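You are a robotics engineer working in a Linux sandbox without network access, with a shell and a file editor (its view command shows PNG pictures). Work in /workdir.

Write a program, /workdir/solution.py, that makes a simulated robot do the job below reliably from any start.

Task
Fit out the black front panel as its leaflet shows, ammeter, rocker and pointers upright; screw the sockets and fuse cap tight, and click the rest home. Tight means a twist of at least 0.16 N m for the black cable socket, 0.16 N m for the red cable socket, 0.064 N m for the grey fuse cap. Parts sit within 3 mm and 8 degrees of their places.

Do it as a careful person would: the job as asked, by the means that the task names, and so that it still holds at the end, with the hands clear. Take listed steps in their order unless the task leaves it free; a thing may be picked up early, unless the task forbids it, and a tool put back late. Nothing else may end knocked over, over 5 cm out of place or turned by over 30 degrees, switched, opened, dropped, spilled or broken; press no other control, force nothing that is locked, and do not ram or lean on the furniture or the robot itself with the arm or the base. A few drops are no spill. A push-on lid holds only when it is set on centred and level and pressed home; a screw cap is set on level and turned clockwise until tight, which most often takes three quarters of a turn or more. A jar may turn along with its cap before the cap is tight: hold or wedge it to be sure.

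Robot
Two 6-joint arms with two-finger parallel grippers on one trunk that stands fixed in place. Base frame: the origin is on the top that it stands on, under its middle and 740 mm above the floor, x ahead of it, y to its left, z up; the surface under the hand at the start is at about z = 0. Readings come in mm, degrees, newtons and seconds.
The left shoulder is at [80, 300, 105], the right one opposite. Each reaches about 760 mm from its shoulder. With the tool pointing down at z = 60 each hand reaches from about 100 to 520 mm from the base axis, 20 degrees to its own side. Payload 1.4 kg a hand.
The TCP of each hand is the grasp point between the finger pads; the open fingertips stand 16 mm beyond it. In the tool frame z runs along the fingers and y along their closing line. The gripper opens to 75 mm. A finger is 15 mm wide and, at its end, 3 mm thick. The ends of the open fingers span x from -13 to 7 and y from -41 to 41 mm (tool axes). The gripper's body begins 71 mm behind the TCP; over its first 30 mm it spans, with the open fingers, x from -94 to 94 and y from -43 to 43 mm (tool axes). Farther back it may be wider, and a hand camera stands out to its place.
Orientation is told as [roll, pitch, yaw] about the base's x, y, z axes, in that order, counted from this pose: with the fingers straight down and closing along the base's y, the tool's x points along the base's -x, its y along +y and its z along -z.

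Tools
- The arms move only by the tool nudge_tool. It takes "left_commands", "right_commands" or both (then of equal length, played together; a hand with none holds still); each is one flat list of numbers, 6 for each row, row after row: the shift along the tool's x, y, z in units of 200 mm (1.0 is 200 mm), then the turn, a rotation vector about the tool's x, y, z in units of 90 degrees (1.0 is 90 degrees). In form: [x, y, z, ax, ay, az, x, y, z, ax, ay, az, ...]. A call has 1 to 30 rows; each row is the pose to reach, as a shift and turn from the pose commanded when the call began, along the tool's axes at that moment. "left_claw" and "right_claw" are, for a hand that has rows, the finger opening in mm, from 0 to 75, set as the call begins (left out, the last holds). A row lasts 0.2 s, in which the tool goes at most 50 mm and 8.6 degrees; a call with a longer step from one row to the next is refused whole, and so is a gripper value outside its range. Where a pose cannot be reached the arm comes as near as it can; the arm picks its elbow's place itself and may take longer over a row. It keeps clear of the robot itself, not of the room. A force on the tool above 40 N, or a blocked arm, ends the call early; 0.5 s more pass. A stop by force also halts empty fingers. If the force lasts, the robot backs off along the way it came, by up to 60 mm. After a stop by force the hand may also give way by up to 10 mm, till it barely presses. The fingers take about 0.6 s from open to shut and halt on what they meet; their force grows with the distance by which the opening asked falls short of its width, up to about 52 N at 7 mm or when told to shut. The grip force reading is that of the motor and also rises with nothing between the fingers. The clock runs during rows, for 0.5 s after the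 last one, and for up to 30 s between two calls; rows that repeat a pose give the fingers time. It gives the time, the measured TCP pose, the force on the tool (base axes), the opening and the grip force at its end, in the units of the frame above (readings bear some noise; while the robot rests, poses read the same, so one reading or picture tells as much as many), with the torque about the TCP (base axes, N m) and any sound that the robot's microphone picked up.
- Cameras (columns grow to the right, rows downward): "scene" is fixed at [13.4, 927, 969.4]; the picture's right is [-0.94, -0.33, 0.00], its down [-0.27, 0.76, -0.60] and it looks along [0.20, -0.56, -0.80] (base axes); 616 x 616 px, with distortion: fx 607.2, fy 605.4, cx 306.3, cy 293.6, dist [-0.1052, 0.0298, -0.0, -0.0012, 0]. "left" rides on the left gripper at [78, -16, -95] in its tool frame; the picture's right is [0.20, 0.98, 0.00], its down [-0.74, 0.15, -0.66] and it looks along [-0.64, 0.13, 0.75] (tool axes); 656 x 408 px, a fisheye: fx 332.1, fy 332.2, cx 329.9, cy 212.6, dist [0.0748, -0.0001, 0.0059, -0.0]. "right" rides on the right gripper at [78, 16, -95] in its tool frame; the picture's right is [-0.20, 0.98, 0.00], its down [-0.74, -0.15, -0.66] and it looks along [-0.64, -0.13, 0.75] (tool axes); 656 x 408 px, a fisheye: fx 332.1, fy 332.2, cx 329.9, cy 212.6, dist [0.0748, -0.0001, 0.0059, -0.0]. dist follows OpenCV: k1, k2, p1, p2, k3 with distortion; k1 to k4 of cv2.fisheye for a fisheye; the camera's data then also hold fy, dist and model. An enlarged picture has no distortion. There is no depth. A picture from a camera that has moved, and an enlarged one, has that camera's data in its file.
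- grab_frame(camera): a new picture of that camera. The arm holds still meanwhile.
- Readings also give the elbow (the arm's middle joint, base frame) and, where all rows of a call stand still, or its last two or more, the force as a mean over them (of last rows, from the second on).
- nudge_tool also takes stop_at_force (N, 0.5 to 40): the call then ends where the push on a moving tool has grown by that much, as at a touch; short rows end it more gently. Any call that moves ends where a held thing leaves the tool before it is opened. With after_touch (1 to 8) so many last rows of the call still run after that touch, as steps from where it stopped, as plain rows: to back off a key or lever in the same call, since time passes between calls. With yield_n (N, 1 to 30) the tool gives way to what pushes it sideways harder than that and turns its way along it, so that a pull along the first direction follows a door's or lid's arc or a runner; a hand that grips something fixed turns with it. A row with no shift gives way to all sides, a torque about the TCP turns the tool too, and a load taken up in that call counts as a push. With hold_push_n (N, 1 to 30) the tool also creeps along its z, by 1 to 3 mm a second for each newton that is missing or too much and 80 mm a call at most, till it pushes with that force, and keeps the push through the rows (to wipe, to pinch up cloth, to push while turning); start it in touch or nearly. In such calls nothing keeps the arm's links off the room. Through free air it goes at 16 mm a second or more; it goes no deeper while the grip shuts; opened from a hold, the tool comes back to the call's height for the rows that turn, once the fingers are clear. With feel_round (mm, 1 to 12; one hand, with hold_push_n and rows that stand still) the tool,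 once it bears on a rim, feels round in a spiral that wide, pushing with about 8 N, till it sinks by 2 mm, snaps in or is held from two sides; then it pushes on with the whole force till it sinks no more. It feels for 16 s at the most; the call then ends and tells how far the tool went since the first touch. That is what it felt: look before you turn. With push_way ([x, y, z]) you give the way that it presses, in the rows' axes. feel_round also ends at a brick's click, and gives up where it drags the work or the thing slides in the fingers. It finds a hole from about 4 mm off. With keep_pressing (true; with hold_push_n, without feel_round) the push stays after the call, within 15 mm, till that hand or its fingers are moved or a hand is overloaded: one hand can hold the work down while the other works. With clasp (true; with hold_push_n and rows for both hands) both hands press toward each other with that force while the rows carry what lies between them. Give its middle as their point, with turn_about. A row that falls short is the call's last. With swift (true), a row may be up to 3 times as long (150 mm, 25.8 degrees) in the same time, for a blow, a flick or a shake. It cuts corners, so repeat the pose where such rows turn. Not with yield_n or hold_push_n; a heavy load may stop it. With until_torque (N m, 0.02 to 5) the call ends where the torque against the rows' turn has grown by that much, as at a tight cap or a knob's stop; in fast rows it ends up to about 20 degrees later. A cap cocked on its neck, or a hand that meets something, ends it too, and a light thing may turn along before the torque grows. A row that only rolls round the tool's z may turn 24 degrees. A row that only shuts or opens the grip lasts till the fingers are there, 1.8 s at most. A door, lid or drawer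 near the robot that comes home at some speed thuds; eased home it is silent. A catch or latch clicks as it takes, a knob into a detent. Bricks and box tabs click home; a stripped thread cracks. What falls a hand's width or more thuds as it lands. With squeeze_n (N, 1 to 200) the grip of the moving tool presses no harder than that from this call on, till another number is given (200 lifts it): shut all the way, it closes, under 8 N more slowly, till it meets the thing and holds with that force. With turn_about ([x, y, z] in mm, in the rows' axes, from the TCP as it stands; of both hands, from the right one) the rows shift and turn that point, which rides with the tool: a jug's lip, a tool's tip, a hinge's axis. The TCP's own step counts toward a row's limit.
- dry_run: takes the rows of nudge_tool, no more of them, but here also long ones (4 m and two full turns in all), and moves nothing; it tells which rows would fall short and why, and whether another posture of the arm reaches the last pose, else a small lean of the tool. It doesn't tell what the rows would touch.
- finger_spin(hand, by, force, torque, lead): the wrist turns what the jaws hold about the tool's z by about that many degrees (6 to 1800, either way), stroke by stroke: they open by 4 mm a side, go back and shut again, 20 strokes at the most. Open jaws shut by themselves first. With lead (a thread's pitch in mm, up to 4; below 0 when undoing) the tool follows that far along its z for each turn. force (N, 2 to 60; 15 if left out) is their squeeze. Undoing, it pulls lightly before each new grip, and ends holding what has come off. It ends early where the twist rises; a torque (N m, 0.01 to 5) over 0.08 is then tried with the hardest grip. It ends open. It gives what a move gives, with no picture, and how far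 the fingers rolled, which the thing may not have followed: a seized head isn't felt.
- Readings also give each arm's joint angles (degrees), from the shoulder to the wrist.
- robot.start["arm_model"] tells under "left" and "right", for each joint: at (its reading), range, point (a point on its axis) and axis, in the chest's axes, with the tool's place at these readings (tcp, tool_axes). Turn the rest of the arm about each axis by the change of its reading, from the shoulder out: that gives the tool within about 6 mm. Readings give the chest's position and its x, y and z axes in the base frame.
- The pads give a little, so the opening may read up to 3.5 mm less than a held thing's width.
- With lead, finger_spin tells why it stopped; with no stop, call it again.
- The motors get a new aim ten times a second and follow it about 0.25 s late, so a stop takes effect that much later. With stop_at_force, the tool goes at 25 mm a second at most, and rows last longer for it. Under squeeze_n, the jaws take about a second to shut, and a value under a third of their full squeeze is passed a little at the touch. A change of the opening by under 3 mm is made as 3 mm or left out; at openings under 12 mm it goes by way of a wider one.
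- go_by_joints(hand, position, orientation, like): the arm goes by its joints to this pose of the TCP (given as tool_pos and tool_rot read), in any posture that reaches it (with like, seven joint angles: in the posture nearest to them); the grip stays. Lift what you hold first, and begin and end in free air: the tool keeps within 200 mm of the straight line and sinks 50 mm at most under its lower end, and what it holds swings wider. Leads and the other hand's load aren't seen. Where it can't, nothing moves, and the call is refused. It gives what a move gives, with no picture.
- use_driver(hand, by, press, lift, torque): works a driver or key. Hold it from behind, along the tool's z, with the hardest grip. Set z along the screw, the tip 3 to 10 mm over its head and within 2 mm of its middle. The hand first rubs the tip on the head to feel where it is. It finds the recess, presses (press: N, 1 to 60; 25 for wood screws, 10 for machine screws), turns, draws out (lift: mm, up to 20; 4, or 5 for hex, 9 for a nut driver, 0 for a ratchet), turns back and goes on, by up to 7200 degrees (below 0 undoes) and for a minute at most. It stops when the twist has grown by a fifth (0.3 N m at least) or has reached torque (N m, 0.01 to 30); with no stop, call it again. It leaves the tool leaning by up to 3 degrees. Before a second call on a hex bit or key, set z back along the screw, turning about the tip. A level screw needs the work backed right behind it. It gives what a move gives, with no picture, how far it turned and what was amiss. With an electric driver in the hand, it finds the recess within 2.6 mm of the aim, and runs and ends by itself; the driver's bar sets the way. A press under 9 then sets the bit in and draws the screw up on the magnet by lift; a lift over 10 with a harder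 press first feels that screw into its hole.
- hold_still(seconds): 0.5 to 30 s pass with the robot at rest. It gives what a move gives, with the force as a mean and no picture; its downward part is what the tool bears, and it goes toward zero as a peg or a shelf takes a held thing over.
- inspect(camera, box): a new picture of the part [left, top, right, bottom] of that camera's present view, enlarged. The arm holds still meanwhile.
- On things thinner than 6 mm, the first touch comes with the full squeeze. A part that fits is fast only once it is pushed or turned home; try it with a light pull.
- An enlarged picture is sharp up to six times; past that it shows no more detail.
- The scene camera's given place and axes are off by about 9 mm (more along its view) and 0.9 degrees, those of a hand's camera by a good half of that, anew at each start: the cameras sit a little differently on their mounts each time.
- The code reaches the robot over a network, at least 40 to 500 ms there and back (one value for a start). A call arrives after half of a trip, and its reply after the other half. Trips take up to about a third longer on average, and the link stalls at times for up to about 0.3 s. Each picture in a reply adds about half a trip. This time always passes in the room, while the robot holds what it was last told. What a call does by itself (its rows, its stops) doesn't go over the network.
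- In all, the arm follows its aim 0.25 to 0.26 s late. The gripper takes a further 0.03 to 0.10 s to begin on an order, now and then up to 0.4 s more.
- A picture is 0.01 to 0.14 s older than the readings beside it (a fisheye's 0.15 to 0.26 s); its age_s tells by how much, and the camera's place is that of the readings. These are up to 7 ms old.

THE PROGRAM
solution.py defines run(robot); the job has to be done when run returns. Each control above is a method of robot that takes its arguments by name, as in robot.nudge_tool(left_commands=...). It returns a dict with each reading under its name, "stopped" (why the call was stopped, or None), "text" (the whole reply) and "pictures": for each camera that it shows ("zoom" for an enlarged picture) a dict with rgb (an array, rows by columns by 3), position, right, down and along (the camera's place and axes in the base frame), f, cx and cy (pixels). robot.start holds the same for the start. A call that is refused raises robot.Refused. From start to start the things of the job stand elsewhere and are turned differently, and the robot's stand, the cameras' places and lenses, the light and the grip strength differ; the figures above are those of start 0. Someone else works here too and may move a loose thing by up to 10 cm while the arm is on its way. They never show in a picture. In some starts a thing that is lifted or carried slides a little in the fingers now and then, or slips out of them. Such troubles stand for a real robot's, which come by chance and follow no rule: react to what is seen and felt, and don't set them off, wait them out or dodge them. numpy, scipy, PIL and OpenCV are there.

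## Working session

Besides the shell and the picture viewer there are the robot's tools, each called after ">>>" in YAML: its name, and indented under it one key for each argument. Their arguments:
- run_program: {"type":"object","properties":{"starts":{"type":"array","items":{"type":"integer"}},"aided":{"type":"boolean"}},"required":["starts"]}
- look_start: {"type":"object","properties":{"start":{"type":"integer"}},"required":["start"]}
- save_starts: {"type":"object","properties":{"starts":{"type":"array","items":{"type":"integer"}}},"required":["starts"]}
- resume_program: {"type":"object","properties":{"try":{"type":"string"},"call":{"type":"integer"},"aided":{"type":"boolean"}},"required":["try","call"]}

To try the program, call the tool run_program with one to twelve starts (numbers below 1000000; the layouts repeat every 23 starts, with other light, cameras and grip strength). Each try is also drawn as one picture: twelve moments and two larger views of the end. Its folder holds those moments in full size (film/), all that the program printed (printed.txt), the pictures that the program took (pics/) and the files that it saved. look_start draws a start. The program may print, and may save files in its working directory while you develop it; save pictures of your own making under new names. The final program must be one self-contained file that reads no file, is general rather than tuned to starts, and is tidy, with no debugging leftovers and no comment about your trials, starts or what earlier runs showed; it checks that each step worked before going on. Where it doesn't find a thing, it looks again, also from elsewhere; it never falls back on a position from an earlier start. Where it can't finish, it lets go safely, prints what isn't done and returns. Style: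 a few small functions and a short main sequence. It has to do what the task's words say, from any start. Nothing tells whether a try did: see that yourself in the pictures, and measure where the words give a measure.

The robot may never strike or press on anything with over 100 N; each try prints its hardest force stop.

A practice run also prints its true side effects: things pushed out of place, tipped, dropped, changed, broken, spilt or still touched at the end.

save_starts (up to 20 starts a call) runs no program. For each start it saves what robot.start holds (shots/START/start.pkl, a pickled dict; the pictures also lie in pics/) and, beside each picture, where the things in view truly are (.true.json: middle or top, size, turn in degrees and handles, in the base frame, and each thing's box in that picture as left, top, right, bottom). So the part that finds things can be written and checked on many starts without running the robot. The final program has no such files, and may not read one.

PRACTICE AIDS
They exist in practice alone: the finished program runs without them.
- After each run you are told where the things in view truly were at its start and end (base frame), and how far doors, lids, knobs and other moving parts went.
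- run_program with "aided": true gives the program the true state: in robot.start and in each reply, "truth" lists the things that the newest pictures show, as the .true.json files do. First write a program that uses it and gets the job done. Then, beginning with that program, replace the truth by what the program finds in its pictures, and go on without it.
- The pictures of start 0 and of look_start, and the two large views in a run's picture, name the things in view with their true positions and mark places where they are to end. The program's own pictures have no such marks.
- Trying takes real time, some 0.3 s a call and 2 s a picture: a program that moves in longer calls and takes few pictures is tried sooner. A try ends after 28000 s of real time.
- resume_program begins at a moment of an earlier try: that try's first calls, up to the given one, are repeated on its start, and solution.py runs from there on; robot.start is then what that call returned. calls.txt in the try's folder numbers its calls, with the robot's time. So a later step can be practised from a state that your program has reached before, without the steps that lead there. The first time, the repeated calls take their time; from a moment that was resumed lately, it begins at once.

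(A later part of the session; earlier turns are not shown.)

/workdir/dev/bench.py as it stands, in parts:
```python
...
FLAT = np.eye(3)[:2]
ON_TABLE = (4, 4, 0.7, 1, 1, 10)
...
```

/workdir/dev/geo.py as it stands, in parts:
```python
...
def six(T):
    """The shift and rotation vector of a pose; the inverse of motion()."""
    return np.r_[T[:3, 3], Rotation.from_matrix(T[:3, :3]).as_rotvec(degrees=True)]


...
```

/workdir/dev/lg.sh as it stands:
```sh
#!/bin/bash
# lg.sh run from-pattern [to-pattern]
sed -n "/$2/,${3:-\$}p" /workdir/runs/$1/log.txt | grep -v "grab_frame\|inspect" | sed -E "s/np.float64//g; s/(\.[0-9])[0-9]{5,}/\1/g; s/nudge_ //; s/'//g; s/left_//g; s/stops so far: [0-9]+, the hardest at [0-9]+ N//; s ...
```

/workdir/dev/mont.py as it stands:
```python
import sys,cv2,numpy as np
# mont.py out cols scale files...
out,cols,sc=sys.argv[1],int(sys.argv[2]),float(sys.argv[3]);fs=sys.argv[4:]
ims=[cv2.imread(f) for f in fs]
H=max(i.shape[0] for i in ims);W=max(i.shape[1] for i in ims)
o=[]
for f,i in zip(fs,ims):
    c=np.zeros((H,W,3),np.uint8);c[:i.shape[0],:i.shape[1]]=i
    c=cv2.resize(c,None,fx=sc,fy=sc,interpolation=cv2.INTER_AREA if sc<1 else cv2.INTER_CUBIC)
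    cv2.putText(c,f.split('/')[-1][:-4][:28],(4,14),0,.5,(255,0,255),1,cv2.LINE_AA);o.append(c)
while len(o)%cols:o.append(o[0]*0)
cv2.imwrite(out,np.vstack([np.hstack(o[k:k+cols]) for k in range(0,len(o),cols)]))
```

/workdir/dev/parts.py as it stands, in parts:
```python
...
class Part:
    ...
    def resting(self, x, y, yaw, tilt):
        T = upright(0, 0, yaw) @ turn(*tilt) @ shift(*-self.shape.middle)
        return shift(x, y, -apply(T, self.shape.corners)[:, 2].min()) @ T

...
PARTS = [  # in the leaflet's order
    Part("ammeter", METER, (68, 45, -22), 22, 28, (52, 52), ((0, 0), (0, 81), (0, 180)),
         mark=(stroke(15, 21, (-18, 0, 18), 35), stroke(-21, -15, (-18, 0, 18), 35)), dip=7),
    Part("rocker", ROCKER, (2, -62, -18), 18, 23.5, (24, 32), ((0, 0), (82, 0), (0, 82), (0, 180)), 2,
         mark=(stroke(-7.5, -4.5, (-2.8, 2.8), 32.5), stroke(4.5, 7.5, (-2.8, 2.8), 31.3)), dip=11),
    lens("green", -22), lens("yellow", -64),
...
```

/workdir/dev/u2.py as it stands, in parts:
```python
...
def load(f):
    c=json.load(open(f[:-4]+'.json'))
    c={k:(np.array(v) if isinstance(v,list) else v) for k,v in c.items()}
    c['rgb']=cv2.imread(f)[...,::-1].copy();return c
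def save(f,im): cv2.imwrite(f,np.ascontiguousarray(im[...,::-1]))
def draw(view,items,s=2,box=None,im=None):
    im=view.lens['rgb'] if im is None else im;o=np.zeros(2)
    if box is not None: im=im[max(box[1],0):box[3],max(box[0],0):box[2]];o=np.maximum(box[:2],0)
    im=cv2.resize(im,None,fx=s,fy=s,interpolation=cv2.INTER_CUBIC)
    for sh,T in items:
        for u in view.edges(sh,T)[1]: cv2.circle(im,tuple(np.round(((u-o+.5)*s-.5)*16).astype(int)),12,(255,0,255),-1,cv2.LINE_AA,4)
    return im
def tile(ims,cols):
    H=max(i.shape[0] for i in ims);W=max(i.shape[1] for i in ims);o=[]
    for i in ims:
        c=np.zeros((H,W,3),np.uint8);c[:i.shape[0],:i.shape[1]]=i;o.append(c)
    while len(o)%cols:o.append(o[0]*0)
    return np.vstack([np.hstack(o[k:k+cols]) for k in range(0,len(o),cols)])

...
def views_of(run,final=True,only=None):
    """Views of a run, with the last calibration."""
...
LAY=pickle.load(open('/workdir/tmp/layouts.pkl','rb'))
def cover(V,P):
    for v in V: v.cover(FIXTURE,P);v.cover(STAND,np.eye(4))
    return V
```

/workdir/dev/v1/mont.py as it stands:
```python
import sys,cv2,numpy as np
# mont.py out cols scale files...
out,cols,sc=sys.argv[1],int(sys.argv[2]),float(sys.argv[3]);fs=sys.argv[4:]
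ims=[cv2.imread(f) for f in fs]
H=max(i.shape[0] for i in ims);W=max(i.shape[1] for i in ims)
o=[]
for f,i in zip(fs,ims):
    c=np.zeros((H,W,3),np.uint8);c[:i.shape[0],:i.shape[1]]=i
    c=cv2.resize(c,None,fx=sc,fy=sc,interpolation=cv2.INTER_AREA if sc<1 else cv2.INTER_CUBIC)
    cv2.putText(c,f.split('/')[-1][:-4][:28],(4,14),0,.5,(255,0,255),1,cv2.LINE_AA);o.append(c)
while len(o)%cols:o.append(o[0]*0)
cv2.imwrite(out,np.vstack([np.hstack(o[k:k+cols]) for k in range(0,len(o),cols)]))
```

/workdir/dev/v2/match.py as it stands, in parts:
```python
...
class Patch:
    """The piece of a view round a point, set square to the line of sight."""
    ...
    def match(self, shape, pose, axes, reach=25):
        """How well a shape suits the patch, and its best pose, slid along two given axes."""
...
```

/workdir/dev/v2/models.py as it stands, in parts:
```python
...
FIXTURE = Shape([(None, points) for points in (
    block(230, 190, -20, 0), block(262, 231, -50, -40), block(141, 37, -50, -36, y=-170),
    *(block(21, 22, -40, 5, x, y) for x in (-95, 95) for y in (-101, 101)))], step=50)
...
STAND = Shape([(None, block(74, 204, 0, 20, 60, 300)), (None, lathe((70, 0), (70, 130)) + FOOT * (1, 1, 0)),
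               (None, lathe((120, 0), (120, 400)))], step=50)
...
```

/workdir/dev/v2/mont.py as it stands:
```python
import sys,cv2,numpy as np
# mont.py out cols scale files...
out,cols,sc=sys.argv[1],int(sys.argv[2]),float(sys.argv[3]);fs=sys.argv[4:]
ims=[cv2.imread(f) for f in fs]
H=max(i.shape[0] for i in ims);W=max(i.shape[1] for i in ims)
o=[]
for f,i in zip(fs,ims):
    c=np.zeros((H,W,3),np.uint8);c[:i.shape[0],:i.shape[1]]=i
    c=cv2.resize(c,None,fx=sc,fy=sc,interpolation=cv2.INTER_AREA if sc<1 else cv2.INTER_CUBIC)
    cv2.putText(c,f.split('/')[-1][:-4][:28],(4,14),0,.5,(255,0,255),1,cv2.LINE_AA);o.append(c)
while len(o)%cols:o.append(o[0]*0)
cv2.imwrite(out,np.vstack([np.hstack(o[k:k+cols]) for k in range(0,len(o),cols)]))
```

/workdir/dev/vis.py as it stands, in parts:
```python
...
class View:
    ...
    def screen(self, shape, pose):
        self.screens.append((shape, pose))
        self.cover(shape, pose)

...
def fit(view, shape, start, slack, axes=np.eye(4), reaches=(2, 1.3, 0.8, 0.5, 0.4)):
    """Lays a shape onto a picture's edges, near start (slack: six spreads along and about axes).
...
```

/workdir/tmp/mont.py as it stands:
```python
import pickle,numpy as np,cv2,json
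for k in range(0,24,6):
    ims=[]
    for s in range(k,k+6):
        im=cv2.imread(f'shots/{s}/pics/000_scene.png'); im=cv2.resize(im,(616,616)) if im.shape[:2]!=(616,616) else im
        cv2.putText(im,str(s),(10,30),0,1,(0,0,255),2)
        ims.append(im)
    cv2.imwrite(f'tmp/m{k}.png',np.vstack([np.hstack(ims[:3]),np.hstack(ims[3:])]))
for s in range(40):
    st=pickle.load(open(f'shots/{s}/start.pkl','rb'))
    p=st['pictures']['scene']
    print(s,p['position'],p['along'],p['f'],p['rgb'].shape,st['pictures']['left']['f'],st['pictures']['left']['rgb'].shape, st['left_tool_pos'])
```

View /workdir/tmp/m.png

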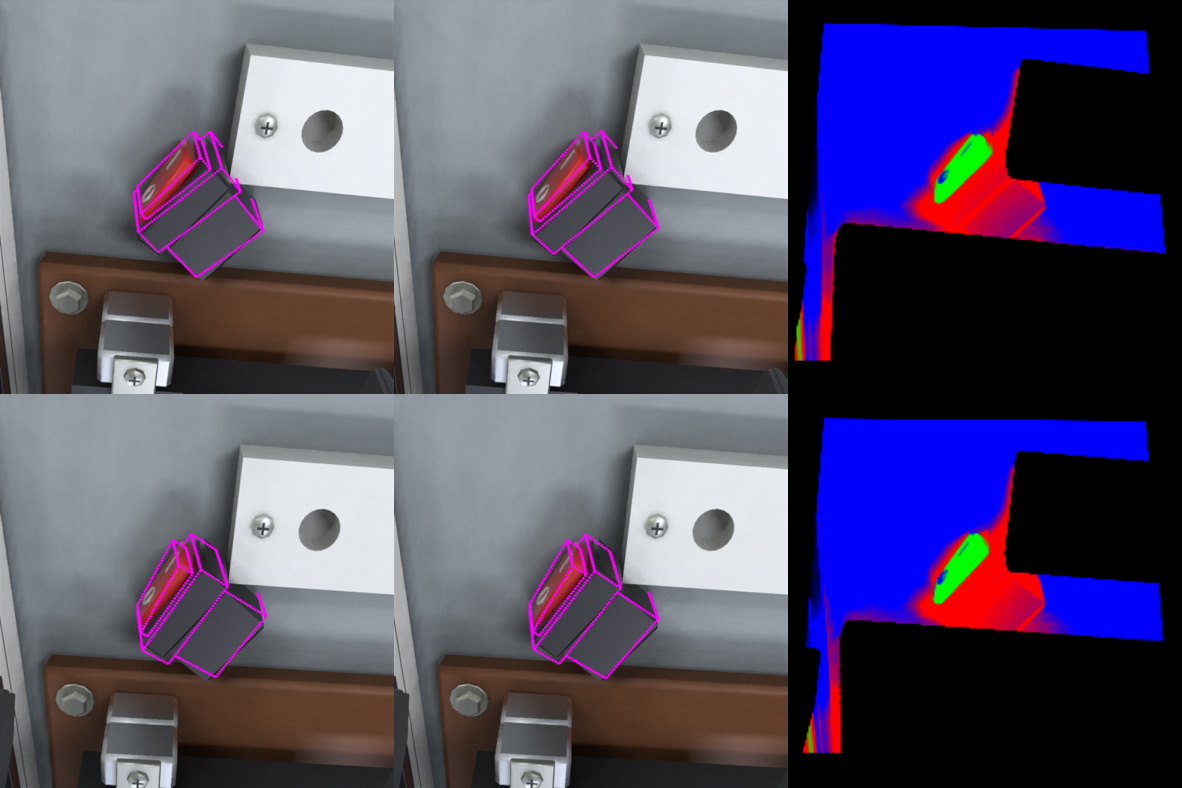

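```bash
cd /workdir; cat > tmp/d1.py <<'E'
exec(open('/workdir/dev/u2.py').read())
run='023_start13'
for k in LAY:
    t=LAY[k].get('mains rocker')
    if t and t['tilt']>20: print(k,t)
st=pickle.load(open(sorted(glob.glob(f'/workdir/runs/{run}/state*.pkl'))[0],'rb'));P=st['panel']
ims=[]
for v in views_of(run,only=[70,91]):
    v.screen(FIXTURE,P);v.cover(STAND,np.eye(4));part=PARTS[1]
    place=np.array([436.6,261.2,11.7]);pa=Patch(v,place,72)
    for tilt in (82,90):
      R=[]
      for yaw in range(42,64,3):
        s,T=pa.match(part.shape,part.resting(*place[:2],yaw,(tilt,0)),FLAT)
        T2,sup=fit(v,part.shape,T,ON_TABLE);R.append((sup,T2));print(tilt,yaw,round(s,2),round(float(sup),2),six(inv(T)@T2))
      ims+=[draw(v,[(part.shape,max(R,key=lambda r:r[0])[1])],2,np.array([190,190,470,490]))]
save('tmp/m.png',tile(ims,2))
E
python3 tmp/d1.py
```

```text
1 {'name': 'mains rocker', 'centre': [397.0, 155.0, 12.0], 'size': [24.0, 32.0, 34.0], 'yaw': 123.0, 'tilt': 82, 'foot_top_z': [-3.0, 26.0], 'box': [85, 62, 159, 135]}
2 {'name': 'mains rocker', 'centre': [337.0, 152.0, 12.0], 'size': [24.0, 32.0, 34.0], 'yaw': 53.0, 'tilt': 82, 'foot_top_z': [-3.0, 26.0], 'box': [-80, 169, -47, 207]}
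3 {'name': 'mains rocker', 'centre': [421.0, 135.0, 12.0], 'size': [24.0, 32.0, 34.0], 'yaw': -70.0, 'tilt': 82, 'foot_top_z': [-3.0, 26.0], 'box': [80, 76, 144, 136]}
5 {'name': 'mains rocker', 'centre': [412.0, 22.0, 12.0], 'size': [24.0, 32.0, 34.0], 'yaw': 61.0, 'tilt': 82, 'foot_top_z': [-3.0, 26.0], 'box': [-36, -13, 35, 70]}
6 {'name': 'mains rocker', 'centre': [460.0, 133.0, 12.0], 'size': [24.0, 32.0, 34.0], 'yaw': 96.0, 'tilt': 82, 'foot_top_z': [-3.0, 26.0], 'box': [-62, 249, -29, 281]}
7 {'name': 'mains rocker', 'centre': [463.0, 222.0, 12.0], 'size': [24.0, 32.0, 34.0], 'yaw': 102.0, 'tilt': 82, 'foot_top_z': [-3.0, 26.0], 'box': [-11, 305, 12, 325]}
8 {'name': 'mains rocker', 'centre': [380.0, -15.0, 12.0], 'size': [24.0, 32.0, 34.0], 'yaw': -166.0, 'tilt': 82, 'foot_top_z': [-3.0, 26.0], 'box': [-88, 192, -77, 215]}
9 {'name': 'mains rocker', 'centre': [489.0, 187.0, 12.0], 'size': [24.0, 32.0, 34.0], 'yaw': 78.0, 'tilt': 82, 'foot_top_z': [-3.0, 26.0], 'box': [131, 138, 184, 192]}
10 {'name': 'mains rocker', 'centre': [465.0, 89.0, 12.0], 'size': [24.0, 32.0, 34.0], 'yaw': 31.0, 'tilt': 82, 'foot_top_z': [-3.0, 26.0], 'box': [31, 128, 87, 185]}
12 {'name': 'mains rocker', 'centre': [508.0, 102.0, 12.0], 'size': [24.0, 32.0, 34.0], 'yaw': -163.0, 'tilt': 82, 'foot_top_z': [-3.0, 26.0], 'box': [-28, 262, -3, 289]}
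13 {'name': 'mains rocker', 'centre': [454.0, 259.0, 12.0], 'size': [24.0, 32.0, 34.0], 'yaw': 143.0, 'tilt': 90, 'foot_top_z': [0.0, 24.0], 'box': [-9, 245, 20, 272]}
14 {'name': 'mains rocker', 'centre': [423.0, 145.0, 12.0], 'size': [24.0, 32.0, 34.0], 'yaw': 165.0, 'tilt': 82, 'foot_top_z': [-3.0, 26.0], 'box': [-88, 204, -76, 234]}
15 {'name': 'mains rocker', 'centre': [310.0, -105.0, 12.0], 'size': [24.0, 32.0, 34.0], 'yaw': -169.0, 'tilt': 82, 'foot_top_z': [-3.0, 26.0]}
18 {'name': 'mains rocker', 'centre': [508.0, 27.0, 12.0], 'size': [24.0, 32.0, 34.0], 'yaw': 138.0, 'tilt': 82, 'foot_top_z': [-3.0, 26.0], 'box': [-20, 285, 7, 315]}
19 {'name': 'mains rocker', 'centre': [373.0, 142.0, 12.0], 'size': [24.0, 32.0, 34.0], 'yaw': 64.0, 'tilt': 82, 'foot_top_z': [-3.0, 26.0], 'box': [-87, 151, -68, 189]}
20 {'name': 'mains rocker', 'centre': [523.0, 108.0, 12.0], 'size': [24.0, 32.0, 34.0], 'yaw': -154.0, 'tilt': 82, 'foot_top_z': [-3.0, 26.0], 'box': [70, 176, 119, 222]}
21 {'name': 'mains rocker', 'centre': [437.0, 56.0, 12.0], 'size': [24.0, 32.0, 34.0], 'yaw': -4.0, 'tilt': 82, 'foot_top_z': [-3.0, 26.0]}
22 {'name': 'mains rocker', 'centre': [526.0, 123.0, 12.0], 'size': [24.0, 32.0, 34.0], 'yaw': -13.0, 'tilt': 82, 'foot_top_z': [-3.0, 26.0], 'box': [-47, 263, -18, 290]}
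82 42 0.2 0.19 [-1.52  0.2  -0.11  0.13  1.95 -0.48]
82 45 0.24 0.21 [-1.08  0.52  0.13  0.73  3.43 -0.42]
82 48 0.28 0.25 [-1.31  0.48 -0.01  1.08  3.32 -0.44]
82 51 0.31 0.25 [-0.35  0.29  0.    1.55  1.03  0.37]
82 54 0.31 0.26 [ 0.18  0.43  0.09  1.84 -1.09  0.3 ]
82 57 0.28 0.23 [ 0.56  0.14  0.16  0.47 -2.69 -1.21]
82 60 0.24 0.15 [ 0.85  0.06  0.27  0.01 -1.77 -0.03]
82 63 0.2 0.17 [-0.31  0.02 -0.06  0.26  0.93 -0.07]
90 42 0.2 0.22 [-0.6  -0.07 -0.44  0.14  1.68  0.07]
90 45 0.24 0.22 [-0.11 -0.25 -0.42  0.19  0.63  0.04]
90 48 0.27 0.45 [-0.83 -0.01 -0.14 -0.09  4.14  0.09]
90 51 0.31 0.45 [-0.46 -0.09  0.38 -0.21  1.25  0.16]
90 54 0.34 0.4 [ 0.25 -0.25 -0.74  0.76  0.88 -0.13]
90 57 0.33 0.4 [ 0.65 -0.23 -0.24  0.7  -2.14 -0.2 ]
90 60 0.29 0.29 [ 1.19  0.1  -0.2   0.55 -2.92  0.3 ]
90 63 0.24 0.27 [ 1.29  0.13  0.16  0.59 -2.38  0.38]
82 42 0.21 0.14 [ 0.09  0.06 -0.36  0.25  0.38  0.32]
82 45 0.24 0.17 [-0.35  0.24 -0.08  0.48  2.27 -0.2 ]
82 48 0.3 0.25 [-1.06  0.3   0.09  1.02  2.83 -0.06]
82 51 0.34 0.26 [-0.14  0.06  0.06  1.05  0.18 -0.09]
82 54 0.34 0.25 [ 0.17  0.35  0.05  0.66  0.09 -0.82]
82 57 0.31 0.33 [ 0.71  1.47  0.51  2.71 -2.55 -1.38]
82 60 0.27 0.17 [ 1.01  0.05  0.33  0.24 -1.71 -0.52]
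82 63 0.23 0.16 [ 0.64  0.18  0.18  0.46 -0.46 -0.04]
90 42 0.23 0.15 [-1.12  0.02 -0.32  0.08  2.1  -0.09]
90 45 0.24 0.21 [-1.5   0.19 -0.22  0.13  4.03 -0.5 ]
90 48 0.28 0.44 [-1.23 -0.4  -0.33 -0.39  4.3   0.46]
90 51 0.33 0.43 [-0.35 -0.42 -0.37 -0.36  1.34  0.48]
90 54 0.36 0.42 [ 0.14 -0.13 -0.44  0.42  1.31  0.04]
90 57 0.35 0.42 [ 1.02 -0.1  -0.41  0.42 -1.66  0.06]
90 60 0.31 0.43 [ 2.26 -0.08  0.14  0.3  -4.51  0.17]
90 63 0.26 0.25 [ 2.05  0.16  0.21  0.98 -2.16  0.19]
```

View /workdir/tmp/m.png

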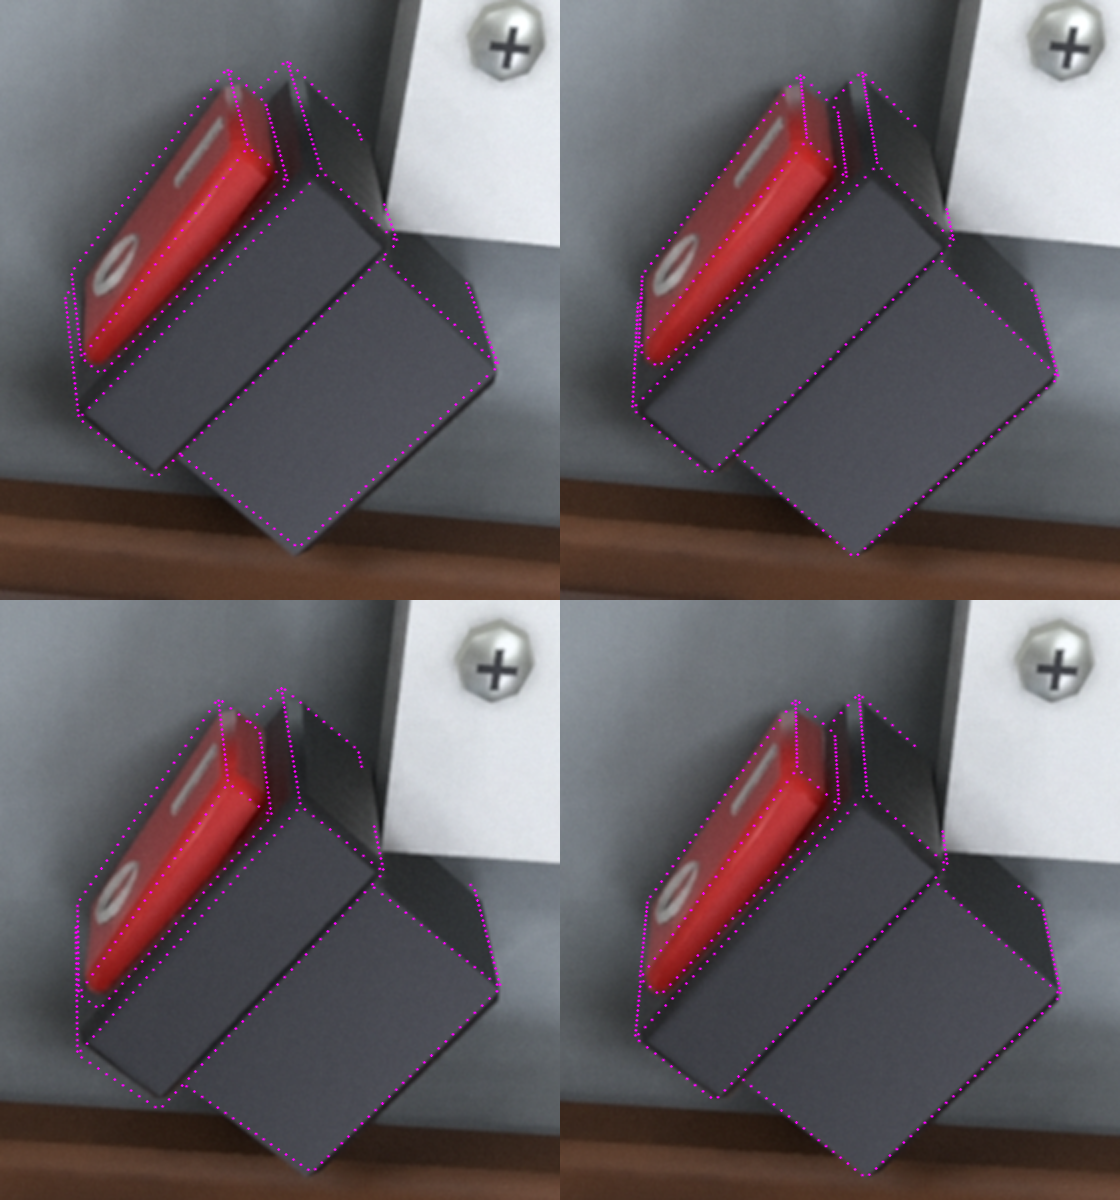

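```bash
cd /workdir; for r in 0 4 13 16; do echo "-- $r"; grep -E "plan|in hand|folded|=====" runs/023_start$r/log.txt | grep -B1 -A1 folded | sed -E 's/^\[ *[0-9]+\] //; s/ +/ /g; s/in hand \[[^]]*\]//' | grep -v "^--" | tr '\n' '|' | cut -c1-2500; echo; done; ls runs/023_start16/s1[0-9][0-9]_green* | tr '\n' ' '
```

```text
-- 0
 0.7 lean 94.58 pad [ 1.94 -0.39 23.32]|folded [20.81 -0.65 49.4 ] -6.64| 0.79 lean 69.66 pad [ 1.48 -0.33 22.02]|folded [21. 0.08 47.1 ] -6.13| 0.72 lean 70.32 pad [ 1.43 -0.4 22.15]|folded [21.15 -2.2 45.74] -6.53| 0.76 lean 69.92 pad [ 1.46 -0.39 22.13]|folded [21.01 -0.19 49.97] -6.01| 0.72 lean 70.1 pad [ 1.42 -0.37 22.19]| 0.78 lean 89.73 pad [ 0.84 -0.4 24.05]|folded [21.34 -0.19 48.78] -6.85| 0.72 lean 61.21 pad [ 0.16 -0.47 23.27]|folded [22.01 -3.8 48.64] -5.53| 0.74 lean 60.5 pad [ 0.68 -0.46 23.43]|folded [22.11 -0.09 51.16] -5.69| 0.75 lean 59.49 pad [ 0.6 -0.44 23.41]|folded [21.74 -2.96 48.91] -5.72| 0.76 lean 58.97 pad [ 0.49 -0.43 23.43]| 0.77 lean 89.63 pad [ 1.17 -0.37 22.83]|folded [19.78 -3.11 55.87] -6.84| 0.78 lean 71.38 pad [ 0.8 -0.45 22.17]|folded [19.73 -0.61 54.77] -6.89| 0.71 lean 71.69 pad [ 0.93 -0.4 22.32]|folded [20.38 -0.33 53.25] -6.69| 0.71 lean 71.47 pad [ 0.87 -0.38 22.32]|folded [20.96 -0.42 47.74] -5.72| 0.72 lean 71.3 pad [ 0.9 -0.4 22.34]| 0.79 lean 89.75 pad [ 0.9 -0.45 25.13]|folded [10.44 -0.99 57.27] -8.82| 0.68 lean 5.12 pad [ 1.48 -0.44 23.21]|

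-- 4
 0.77 lean 98.35 pad [ 2.69 -0.27 25.99]|folded [21.46 -2.92 45.95] -6.19| 0.48 lean 60.5 pad [ 2.16 -0.58 24.33]|folded [20.99 0.84 50.43] -5.86| 0.8 lean 48.41 pad [ 3.46 -0.28 23. ]|folded [21.3 -0.53 47.25] -6.39| 0.78 lean 47.33 pad [ 3.52 -0.24 23.1 ]|folded [21.17 -1.15 49.08] -6.07| 0.76 lean 45.55 pad [ 3.49 -0.23 23.12]| 0.78 lean 89.36 pad [ 2.04 -0.18 24.84]|folded [10.89 1.21 55.8 ] -8.85| 0.71 lean 5.34 pad [ 1.88 -0.25 22.13]| 0.67 lean 101.96 pad [ 0.24 -0.15 32.35]|folded [-5.45 -8.34 65.57] -13.91| 0.67 lean 101.37 pad [ 0.15 -0.28 32.29]|folded [-10.99 -6.54 69.49] -14.34| 0.68 lean 94.98 pad [ 0.05 -0.25 32.38]|folded [29.79 -4.21 53.46] -4.49| 0.71 lean 84.68 pad [-0.49 -0.25 32.2 ]|folded [28.91 -1.21 57.6 ] -4.73| 0.6 lean 78.19 pad [-0.49 -0.17 32.31]| 0.65 lean 89.8 pad [ 1.41 0.05 31.15]|folded [28.68 0.34 53.47] -4.79| 0.67 lean 82.29 pad [ 0.55 -0.26 31.06]|folded [-4.49 -0.94 69.62] -13.33| 0.66 lean 81.5 pad [ 0.32 -0.32 30.99]|folded [27.76 1.58 58.9 ] -4.84| 0.57 lean 78.51 pad [-2.4 -0.63 30.81]|folded [28.33 0.24 55.11] -4.56| 0.55 lean 68.56 pad [-0.3 -0.23 30.9 ]| 0.65 lean 89.86 pad [-0.18 0.02 30.62]|folded [-7.65 -2.87 68.65] -14.05| 0.66 lean 89.42 pad [-0.43 -0.29 30.5 ]|folded [-5.52 1.24 67.45] -13.32| 0.66 lean 89.16 pad [-0.39 -0.28 30.54]|folded [-10.34 -5.16 70.38] -14.49| 0.67 lean 88.89 pad [-0.48 -0.33 30.46]|folded [-9.07 -3.11 69.2 ] -14.58| 0.66 lean 88.69 pad [-0.6 -0.36 30.4 ]| 0.66 lean 89.74 pad [ 1.01 0.05 31.49]|folded [29.36 -1.98 51.47] -4.59| 0.68 lean 86.54 pad [ 0.55 -0.25 31.32]|folded [-9.78 -6. 69.36] -14.7| 0.69 lean 86.31 pad [ 0.44 -0.3 31.25]|folded [-0.94 4.3 65.42] -12.52| 0.65 lean 84.54 pad [ 0.21 -0.29 31.26]|folded [28.3 -0.51 56.81] -4.65| 0.65 lean 79.95 pad [ 0.16 -0.23 31.35]|

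-- 13
 0.81 lean 94.73 pad [ 1.64 -0.75 24.16]|folded [19.13 1.23 58.22] -6.94| 0.76 lean 63.28 pad [ 1.53 -0.88 22.85]|folded [22.19 -2.59 48.09] -5.92| 0.69 lean 62.57 pad [ 1.84 -0.82 22.82]|folded [22.1 -2.33 49.72] -5.89| 0.7 lean 62.13 pad [ 1.96 -0.81 22.83]|folded [22.28 -2.4 47.92] -6.34| 0.7 lean 62.0 pad [ 1.98 -0.8 22.86]| 0.75 lean 89.6 pad [ 0.93 -0.77 24.26]|folded [21.55 1.08 49.33] -6.58| 0.76 lean 62.69 pad [ 0.48 -0.94 23.44]|folded [21.96 -3.34 46.7 ] -6.13| 0.73 lean 62.65 pad [ 0.28 -0.91 23.5 ]|folded [21.83 -3.06 47.13] -5.39| 0.75 lean 61.39 pad [ 0.53 -0.87 23.48]|folded [22.01 -0.51 48.86] -6.63| 0.74 lean 60.44 pad [ 0.78 -0.81 23.42]| 0.73 lean 89.67 pad [ 1.09 -0.79 23.98]|folded [21.59 -0.27 50.56] -6.66| 0.75 lean 64.79 pad [ 0.93 -0.77 23.13]|folded [22.18 -2.98 49.13] -5.51| 0.73 lean 64.14 pad [ 1.13 -0.79 23.14]|folded [22.32 -2.8 51.14] -6.01| 0.72 lean 64.0 pad [ 1.1 -0.78 23.17]|folded [22.2 -1.48 50.36] -6.2| 0.73 lean 63.48 pad [ 1.42 -0.75 23.18]| 0.43 lean 87.45 pad [-3.78 -0.59 24.32]|folded [11.47 -5.11 52.54] -9.29| 0.55 lean 11.54 pad [-4.52 -2.88 29.19]| 0.75 lean 89.33 pad [ 0.78 -0.7 25.09]|folded [10.62 0.74 51.93] -8.58| 0.53 lean 6.83 pad [ 0.4 -0.3 24.57]|

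-- 16
 0.79 lean 93.87 pad [ 0.35 -0.32 23.52]|folded [21.19 -2.74 50.23] -6.51| 0.83 lean 70.46 pad [ 0.14 -0.29 23.01]|folded [22.06 -2.38 47.41] -5.57| 0.8 lean 70.51 pad [ 0.09 -0.34 23.06]|folded [22.11 -3.23 46.98] -5.88| 0.81 lean 70.31 pad [ 0.08 -0.37 23.09]|folded [22.2 -1.16 48.02] -5.86| 0.81 lean 70.1 pad [ 0.07 -0.35 23.12]| 0.83 lean 84.85 pad [-0.19 -0.38 24.61]|folded [ 9.97 -0.15 55.25] -9.06| 0.78 lean 4.66 pad [ 0.49 -0.4 23.83]| 0.8 lean 94.72 pad [ 1.29 -0.31 24.39]|folded [21.39 -2.95 51.99] -6.51| 0.79 lean 62.62 pad [ 1.46 -0.33 23.07]|folded [22.65 -2.79 47.03] -5.05| 0.75 lean 62.8 pad [ 1.49 -0.35 23.16]|folded [22.38 -2.37 46.83] -5.45| 0.76 lean 62.5 pad [ 1.44 -0.34 23.18]|folded [22.54 -1.93 48.94] -5.65| 0.76 lean 62.34 pad [ 1.42 -0.33 23.2 ]| 0.8 lean 79.78 pad [-0.98 -0.32 24.25]|folded [ 9.2 0.19 55.07] -8.86| 0.81 lean 4.67 pad [-0.35 -0.31 24.26]|

runs/023_start16/s103_greenlens.png runs/023_start16/s106_greenlens.png runs/023_start16/s113_greenlens.png runs/023_start16/s122_greenlens.png runs/023_start16/s125_greenlens.png runs/023_start16/s130_greenlens.png runs/023_start16/s136_greenlens.png runs/023_start16/s143_greenlens.png runs/023_start16/s148_greenlens.png runs/023_start16/s155_greenlens.png runs/023_start16/s165_greenlens.png runs/023_start16/s168_greenlens.png runs/023_start16/s173_greenlens.png runs/023_start16/s180_greenlens.png runs/023_start16/s182_greenlens.png 
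```

```bash
cd /workdir; dev/lg.sh 023_start16 "===== red socket" "/DONE/" | grep -A45 "^arc" | cut -c1-170 | head -120
```

```text
arc 29
#446 25 {claw: 47.4} t 851.7 [251.9 389.3 119.5] F [1.6 0.6 1.9] Tz -0.03 w 46.4 0.1 
#447 3 t 852.9 [250.5 390.6 90.5] F [0.0 -0.5 -0.6] Tz -0.01 w 46.4 0.1 
#448 2 t 854.0 [250.8 389.7 72.6] F [0.1 0.0 0.3] Tz 0.0 w 46.4 0.2 
#449 3 {claw: 0.0 squeeze_n: 20} t 856.0 [250.6 388.9 73.2] F [0.0 -0.1 2.6] Tz 0.04 w 33.1 19.3 
#450 29 {until_torque: 0.192} t 867.0 [249.2 392.4 73.5] F [-0.1 -0.2 -1.0] Tz -0.06 w 33.1 19.3 stopped in row 29 (left hand): the torque grew by the amount asked; the c
stroke 28 True [ 1.28 -2.35 0.15 0.54 0.2 -2.3 ]
#451 2 t 868.1 [249.3 392.2 73.4] F [-0.3 -0.8 0.8] Tz -0.02 w 33.1 19.0 
#452 3 {claw: 47.4} t 869.5 [249.2 391.9 73.2] F [-0.7 -0.9 -0.1] Tz 0.0 w 47.2 0.1 
#453 29 t 875.9 [252.7 389.5 71.8] F [2.2 2.7 0.6] Tz -0.05 w 47.2 0.1 
#454 2 t 877.0 [251.1 389.1 71.5] F [0.3 0.8 -0.6] Tz -0.05 w 47.2 0.0 
#455 3 {claw: 0.0 squeeze_n: 20} t 878.8 [250.4 389.0 71.8] F [1.9 0.5 0.4] Tz 0.0 w 33.1 19.1 
#456 29 {until_torque: 0.192} t 887.2 [249.8 391.5 71.7] F [0.8 0.3 2.9] Tz 0.08 w 33.1 19.6 
stroke 28 False [ 0.34 -1.81 1.92 0.31 0.14 -0.79]
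#457 3 t 888.6 [249.3 392.4 72.1] F [0.7 -0.6 0.4] Tz -0.01 w 33.1 19.6 
#458 3 {claw: 47.4} t 890.0 [249.8 391.7 72.1] F [0.4 -0.6 0.4] Tz -0.01 w 47.2 0.1 
#459 29 t 896.5 [250.9 390.2 72.4] F [2.0 1.0 1.7] Tz -0.04 w 47.2 0.1 
#460 2 t 897.5 [251.2 389.9 72.4] F [0.9 1.0 0.9] Tz -0.01 w 47.2 0.1 
#461 3 {claw: 0.0 squeeze_n: 20} t 899.5 [250.4 388.9 72.7] F [0.4 0.5 1.2] Tz -0.02 w 32.8 19.1 
#462 29 {until_torque: 0.192} t 908.0 [250.1 391.7 72.6] F [-0.8 0.2 -0.4] Tz -0.02 w 32.8 18.1 stopped in row 29 (left hand): the torque grew by the amount asked; the co
stroke 28 True [ 0.52 -1.5 1.04 0.52 0.22 -1.2 ]
#463 2 t 909.1 [250.1 391.5 72.5] F [-0.4 -0.1 -0.3] Tz 0.01 w 32.8 18.6 
#464 3 {claw: 47.4} t 910.5 [250.0 391.7 72.6] F [0.3 -0.1 -0.7] Tz 0.05 w 47.6 0.1 
#465 29 t 916.9 [251.8 389.3 72.3] F [-0.3 -0.4 0.7] Tz -0.06 w 47.6 0.1 
#466 2 t 918.0 [250.4 388.9 71.9] F [0.4 -0.1 0.0] Tz -0.04 w 47.6 0.1 
#467 3 {claw: 0.0 squeeze_n: 20} t 920.0 [250.3 389.4 72.3] F [1.1 0.2 2.0] Tz 0.03 w 33.1 20.0 
#468 29 {until_torque: 0.192} t 928.1 [249.8 388.7 70.5] F [1.4 -1.1 2.7] Tz 0.34 w 32.8 16.7 
stroke 28 False [-2.48 -1.94 3.08 -0.06 -0.6 -2.97]
#469 3 t 929.3 [249.8 389.1 70.6] F [0.5 -0.5 -0.2] Tz -0.03 w 32.8 16.4 
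#470 3 {claw: 47.4} t 930.7 [250.1 389.1 70.6] F [-0.4 -0.2 0.5] Tz 0.0 w 47.6 0.0 
#471 29 t 937.1 [252.4 390.5 71.9] F [1.2 1.4 1.3] Tz -0.1 w 47.6 0.0 
#472 2 t 938.2 [250.4 389.7 72.5] F [1.8 0.3 0.5] Tz 0.0 w 47.6 0.0 
#473 3 {claw: 0.0 squeeze_n: 20} t 940.2 [249.9 389.6 72.1] F [0.5 -0.6 -0.3] Tz -0.02 w 33.1 18.4 
#474 29 {until_torque: 0.192} t 947.8 [270.5 376.9 69.7] F [-0.1 -0.8 0.6] Tz -0.01 w 0.0 9.7 stopped in row 22 (left hand): the held thing left the tool; the commanded p
MISHAP stopped in row 22 (left hand): the held thing left the tool; the commanded pose is now the measured one
#475 3 {claw: 12.0} t 949.2 [268.5 377.7 69.9] F [-0.5 0.3 0.1] Tz 0.0 w 12.1 0.1 
#476 4 t 950.7 [265.8 378.3 92.7] F [-0.9 -0.9 -0.4] Tz -0.01 w 12.1 0.1 
#477 dry_run every row is in reach
#478 dry_run every row is in reach
#479 dry_run every row is in reach
#480 dry_run every row is in reach
#481 dry_run every row is in reach
#482 dry_run every row is in reach
#483 dry_run every row is in reach
#484 dry_run every row is in reach
#485 dry_run every row is in reach
--
arc 29
#506 30 {claw: 47.4} t 961.0 [252.5 385.7 141.4] F [0.8 -0.1 0.3] Tz -0.05 w 47.2 0.1 
#507 3 {claw: 47.4} t 962.3 [250.0 389.2 118.5] F [0.3 -0.7 1.0] Tz -0.04 w 47.2 0.1 
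#508 3 t 963.5 [251.7 390.5 90.3] F [-0.5 -0.6 0.0] Tz -0.04 w 47.2 0.0 
#509 2 t 964.5 [249.9 389.4 71.4] F [-2.1 -2.2 -1.4] Tz 0.01 w 47.2 0.1 
#510 3 {claw: 0.0 squeeze_n: 20} t 966.4 [250.4 388.9 70.6] F [0.0 -0.4 0.7] Tz -0.04 w 33.1 19.2 
#511 29 {until_torque: 0.192} t 969.5 [250.1 393.4 69.8] F [0.9 0.5 1.4] Tz -0.22 w 33.1 20.9 stopped in row 9 (left hand): the torque grew by the amount asked; the comma
stroke 7 True [-3.47 1.43 2.95 -0.74 -0.51 -3.89]
#512 3 {claw: 0.0 squeeze_n: 200} t 970.8 [250.3 393.1 69.8] F [-0.6 0.7 0.1] Tz -0.15 w 33.1 49.3 
#513 2 t 971.8 [250.1 393.4 69.5] F [-1.1 -0.7 4.4] Tz 0.23 w 33.1 49.2 
#514 2 t 972.9 [250.3 393.2 69.5] F [-0.8 -0.6 3.5] Tz 0.37 w 33.1 49.6 
#515 2 t 973.9 [250.3 393.2 69.5] F [-1.5 -1.0 4.5] Tz 0.57 w 33.1 49.5 
snug 6.0 1.3 0.57
#516 3 t 975.1 [250.5 393.1 69.7] F [0.4 1.2 0.5] Tz -0.11 w 33.1 49.2 
#517 3 {claw: 45.1} t 976.5 [250.1 392.9 69.5] F [0.3 0.2 -0.3] Tz -0.06 w 44.9 0.1 
#518 3 t 977.8 [249.6 390.8 112.1] F [-0.9 -0.4 -2.3] Tz -0.03 w 44.9 0.0 
DONE red socket 1
```

```bash
cd /workdir; grep -B3 -A1 folded runs/023_start16/log.txt | sed -E 's/^\[ *[0-9]+\] //; s/ +/ /g; s/nudge_//' | cut -c1-150 | sed -n '1,6p;25,30p'; echo; grep -B3 -A1 folded runs/023_start4/log.txt | sed -E 's/^\[ *[0-9]+\] //; s/ +/ /g; s/nudge_//' | cut -c1-150 | sed -n '31,36p;55,66p'; python3 dev/mont.py tmp/m.png 6 0.66 runs/023_start16/s1{30,36,43,73,80,82}_greenlens.png $(ls runs/023_start4/s*_fuse.png | sort -t s -k5 -n | head -12)
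```

```text
#132  2 t 261.0 [264.0, 567.6, 48.0] F [0.7, 1.0, -1.0] Tz -0.02 w 12.5 36.4 
#133  2 t 262.1 [265.7, 567.6, 52.9] F [0.6, 0.8, -0.5] Tz -0.04 w 12.5 36.7 
#134  27 {'squeeze_n': 14} t 268.1 [267.6, 565.0, 61.4] F [-1.9, 2.9, -3.9] Tz 0.01 w 12.9 17.2 
folded [21.19 -2.74 50.23] -6.51
#135  6 {'squeeze_n': 40} t 269.9 [266.2, 578.5, 68.4] F [-0.4, -2.3, -0.7] Tz 0.03 w 12.5 51.3 
--
#176  2 t 362.0 [382.7, 328.7, 50.8] F [-1.3, -0.5, -0.3] Tz 0.03 w 12.5 36.3 
#177  2 t 363.0 [383.5, 331.8, 51.9] F [0.4, 0.1, -1.2] Tz 0.03 w 12.5 36.2 
#178  23 {'squeeze_n': 14} t 368.2 [385.9, 345.0, 66.6] F [-0.2, -4.8, -0.1] Tz -0.03 w 12.9 13.5 
folded [ 9.97 -0.15 55.25] -9.06
#179  5 {'squeeze_n': 40} t 369.9 [386.7, 322.5, 67.3] F [1.4, -0.4, 0.5] Tz -0.05 w 12.5 50.6 
--

#855  21 t 1902.7 [319.0, 216.5, 54.5] F [0.9, 0.5, 0.6] Tz 0.0 w 8.5 41.5 
#856  2 t 1903.7 [317.7, 222.1, 51.6] F [0.2, -0.6, -0.6] Tz 0.01 w 8.5 41.2 
#857  26 {'squeeze_n': 14} t 1909.6 [311.0, 258.2, 79.9] F [-1.3, 0.6, -1.5] Tz -0.02 w 8.5 41.4 
folded [-5.45 -8.34 65.57] -13.91
#858  5 {'squeeze_n': 40} t 1911.2 [316.0, 217.1, 74.7] F [0.0, 0.4, 0.6] Tz 0.01 w 8.5 41.2 
--
#897  11 t 2011.2 [316.7, 209.9, 61.0] F [0.1, -0.8, 0.7] Tz 0.0 w 8.5 39.2 
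#898  2 t 2012.2 [316.5, 224.7, 55.7] F [-0.2, -0.5, 0.0] Tz 0.01 w 8.5 39.4 
#899  24 {'squeeze_n': 14} t 2017.7 [319.2, 226.2, 67.1] F [-2.5, -6.3, -0.9] Tz 0.0 w 8.5 39.1 
folded [28.68 0.34 53.47] -4.79
#900  5 {'squeeze_n': 40} t 2019.4 [321.4, 218.4, 74.0] F [-2.5, 3.5, -1.7] Tz -0.02 w 8.5 39.2 
--
#904  2 t 2026.6 [315.0, 224.0, 56.4] F [0.3, -0.5, -0.6] Tz 0.03 w 8.5 39.2 
#905  2 t 2027.6 [315.7, 224.0, 57.6] F [0.9, -0.1, -1.1] Tz 0.02 w 8.5 39.8 
#906  22 {'squeeze_n': 14} t 2032.7 [318.0, 257.3, 83.8] F [-0.7, -0.6, 0.4] Tz -0.03 w 8.5 39.6 
folded [-4.49 -0.94 69.62] -13.33
#907  5 {'squeeze_n': 40} t 2034.4 [317.8, 220.2, 79.2] F [1.8, -0.3, 0.8] Tz -0.03 w 8.5 39.2 
--
```

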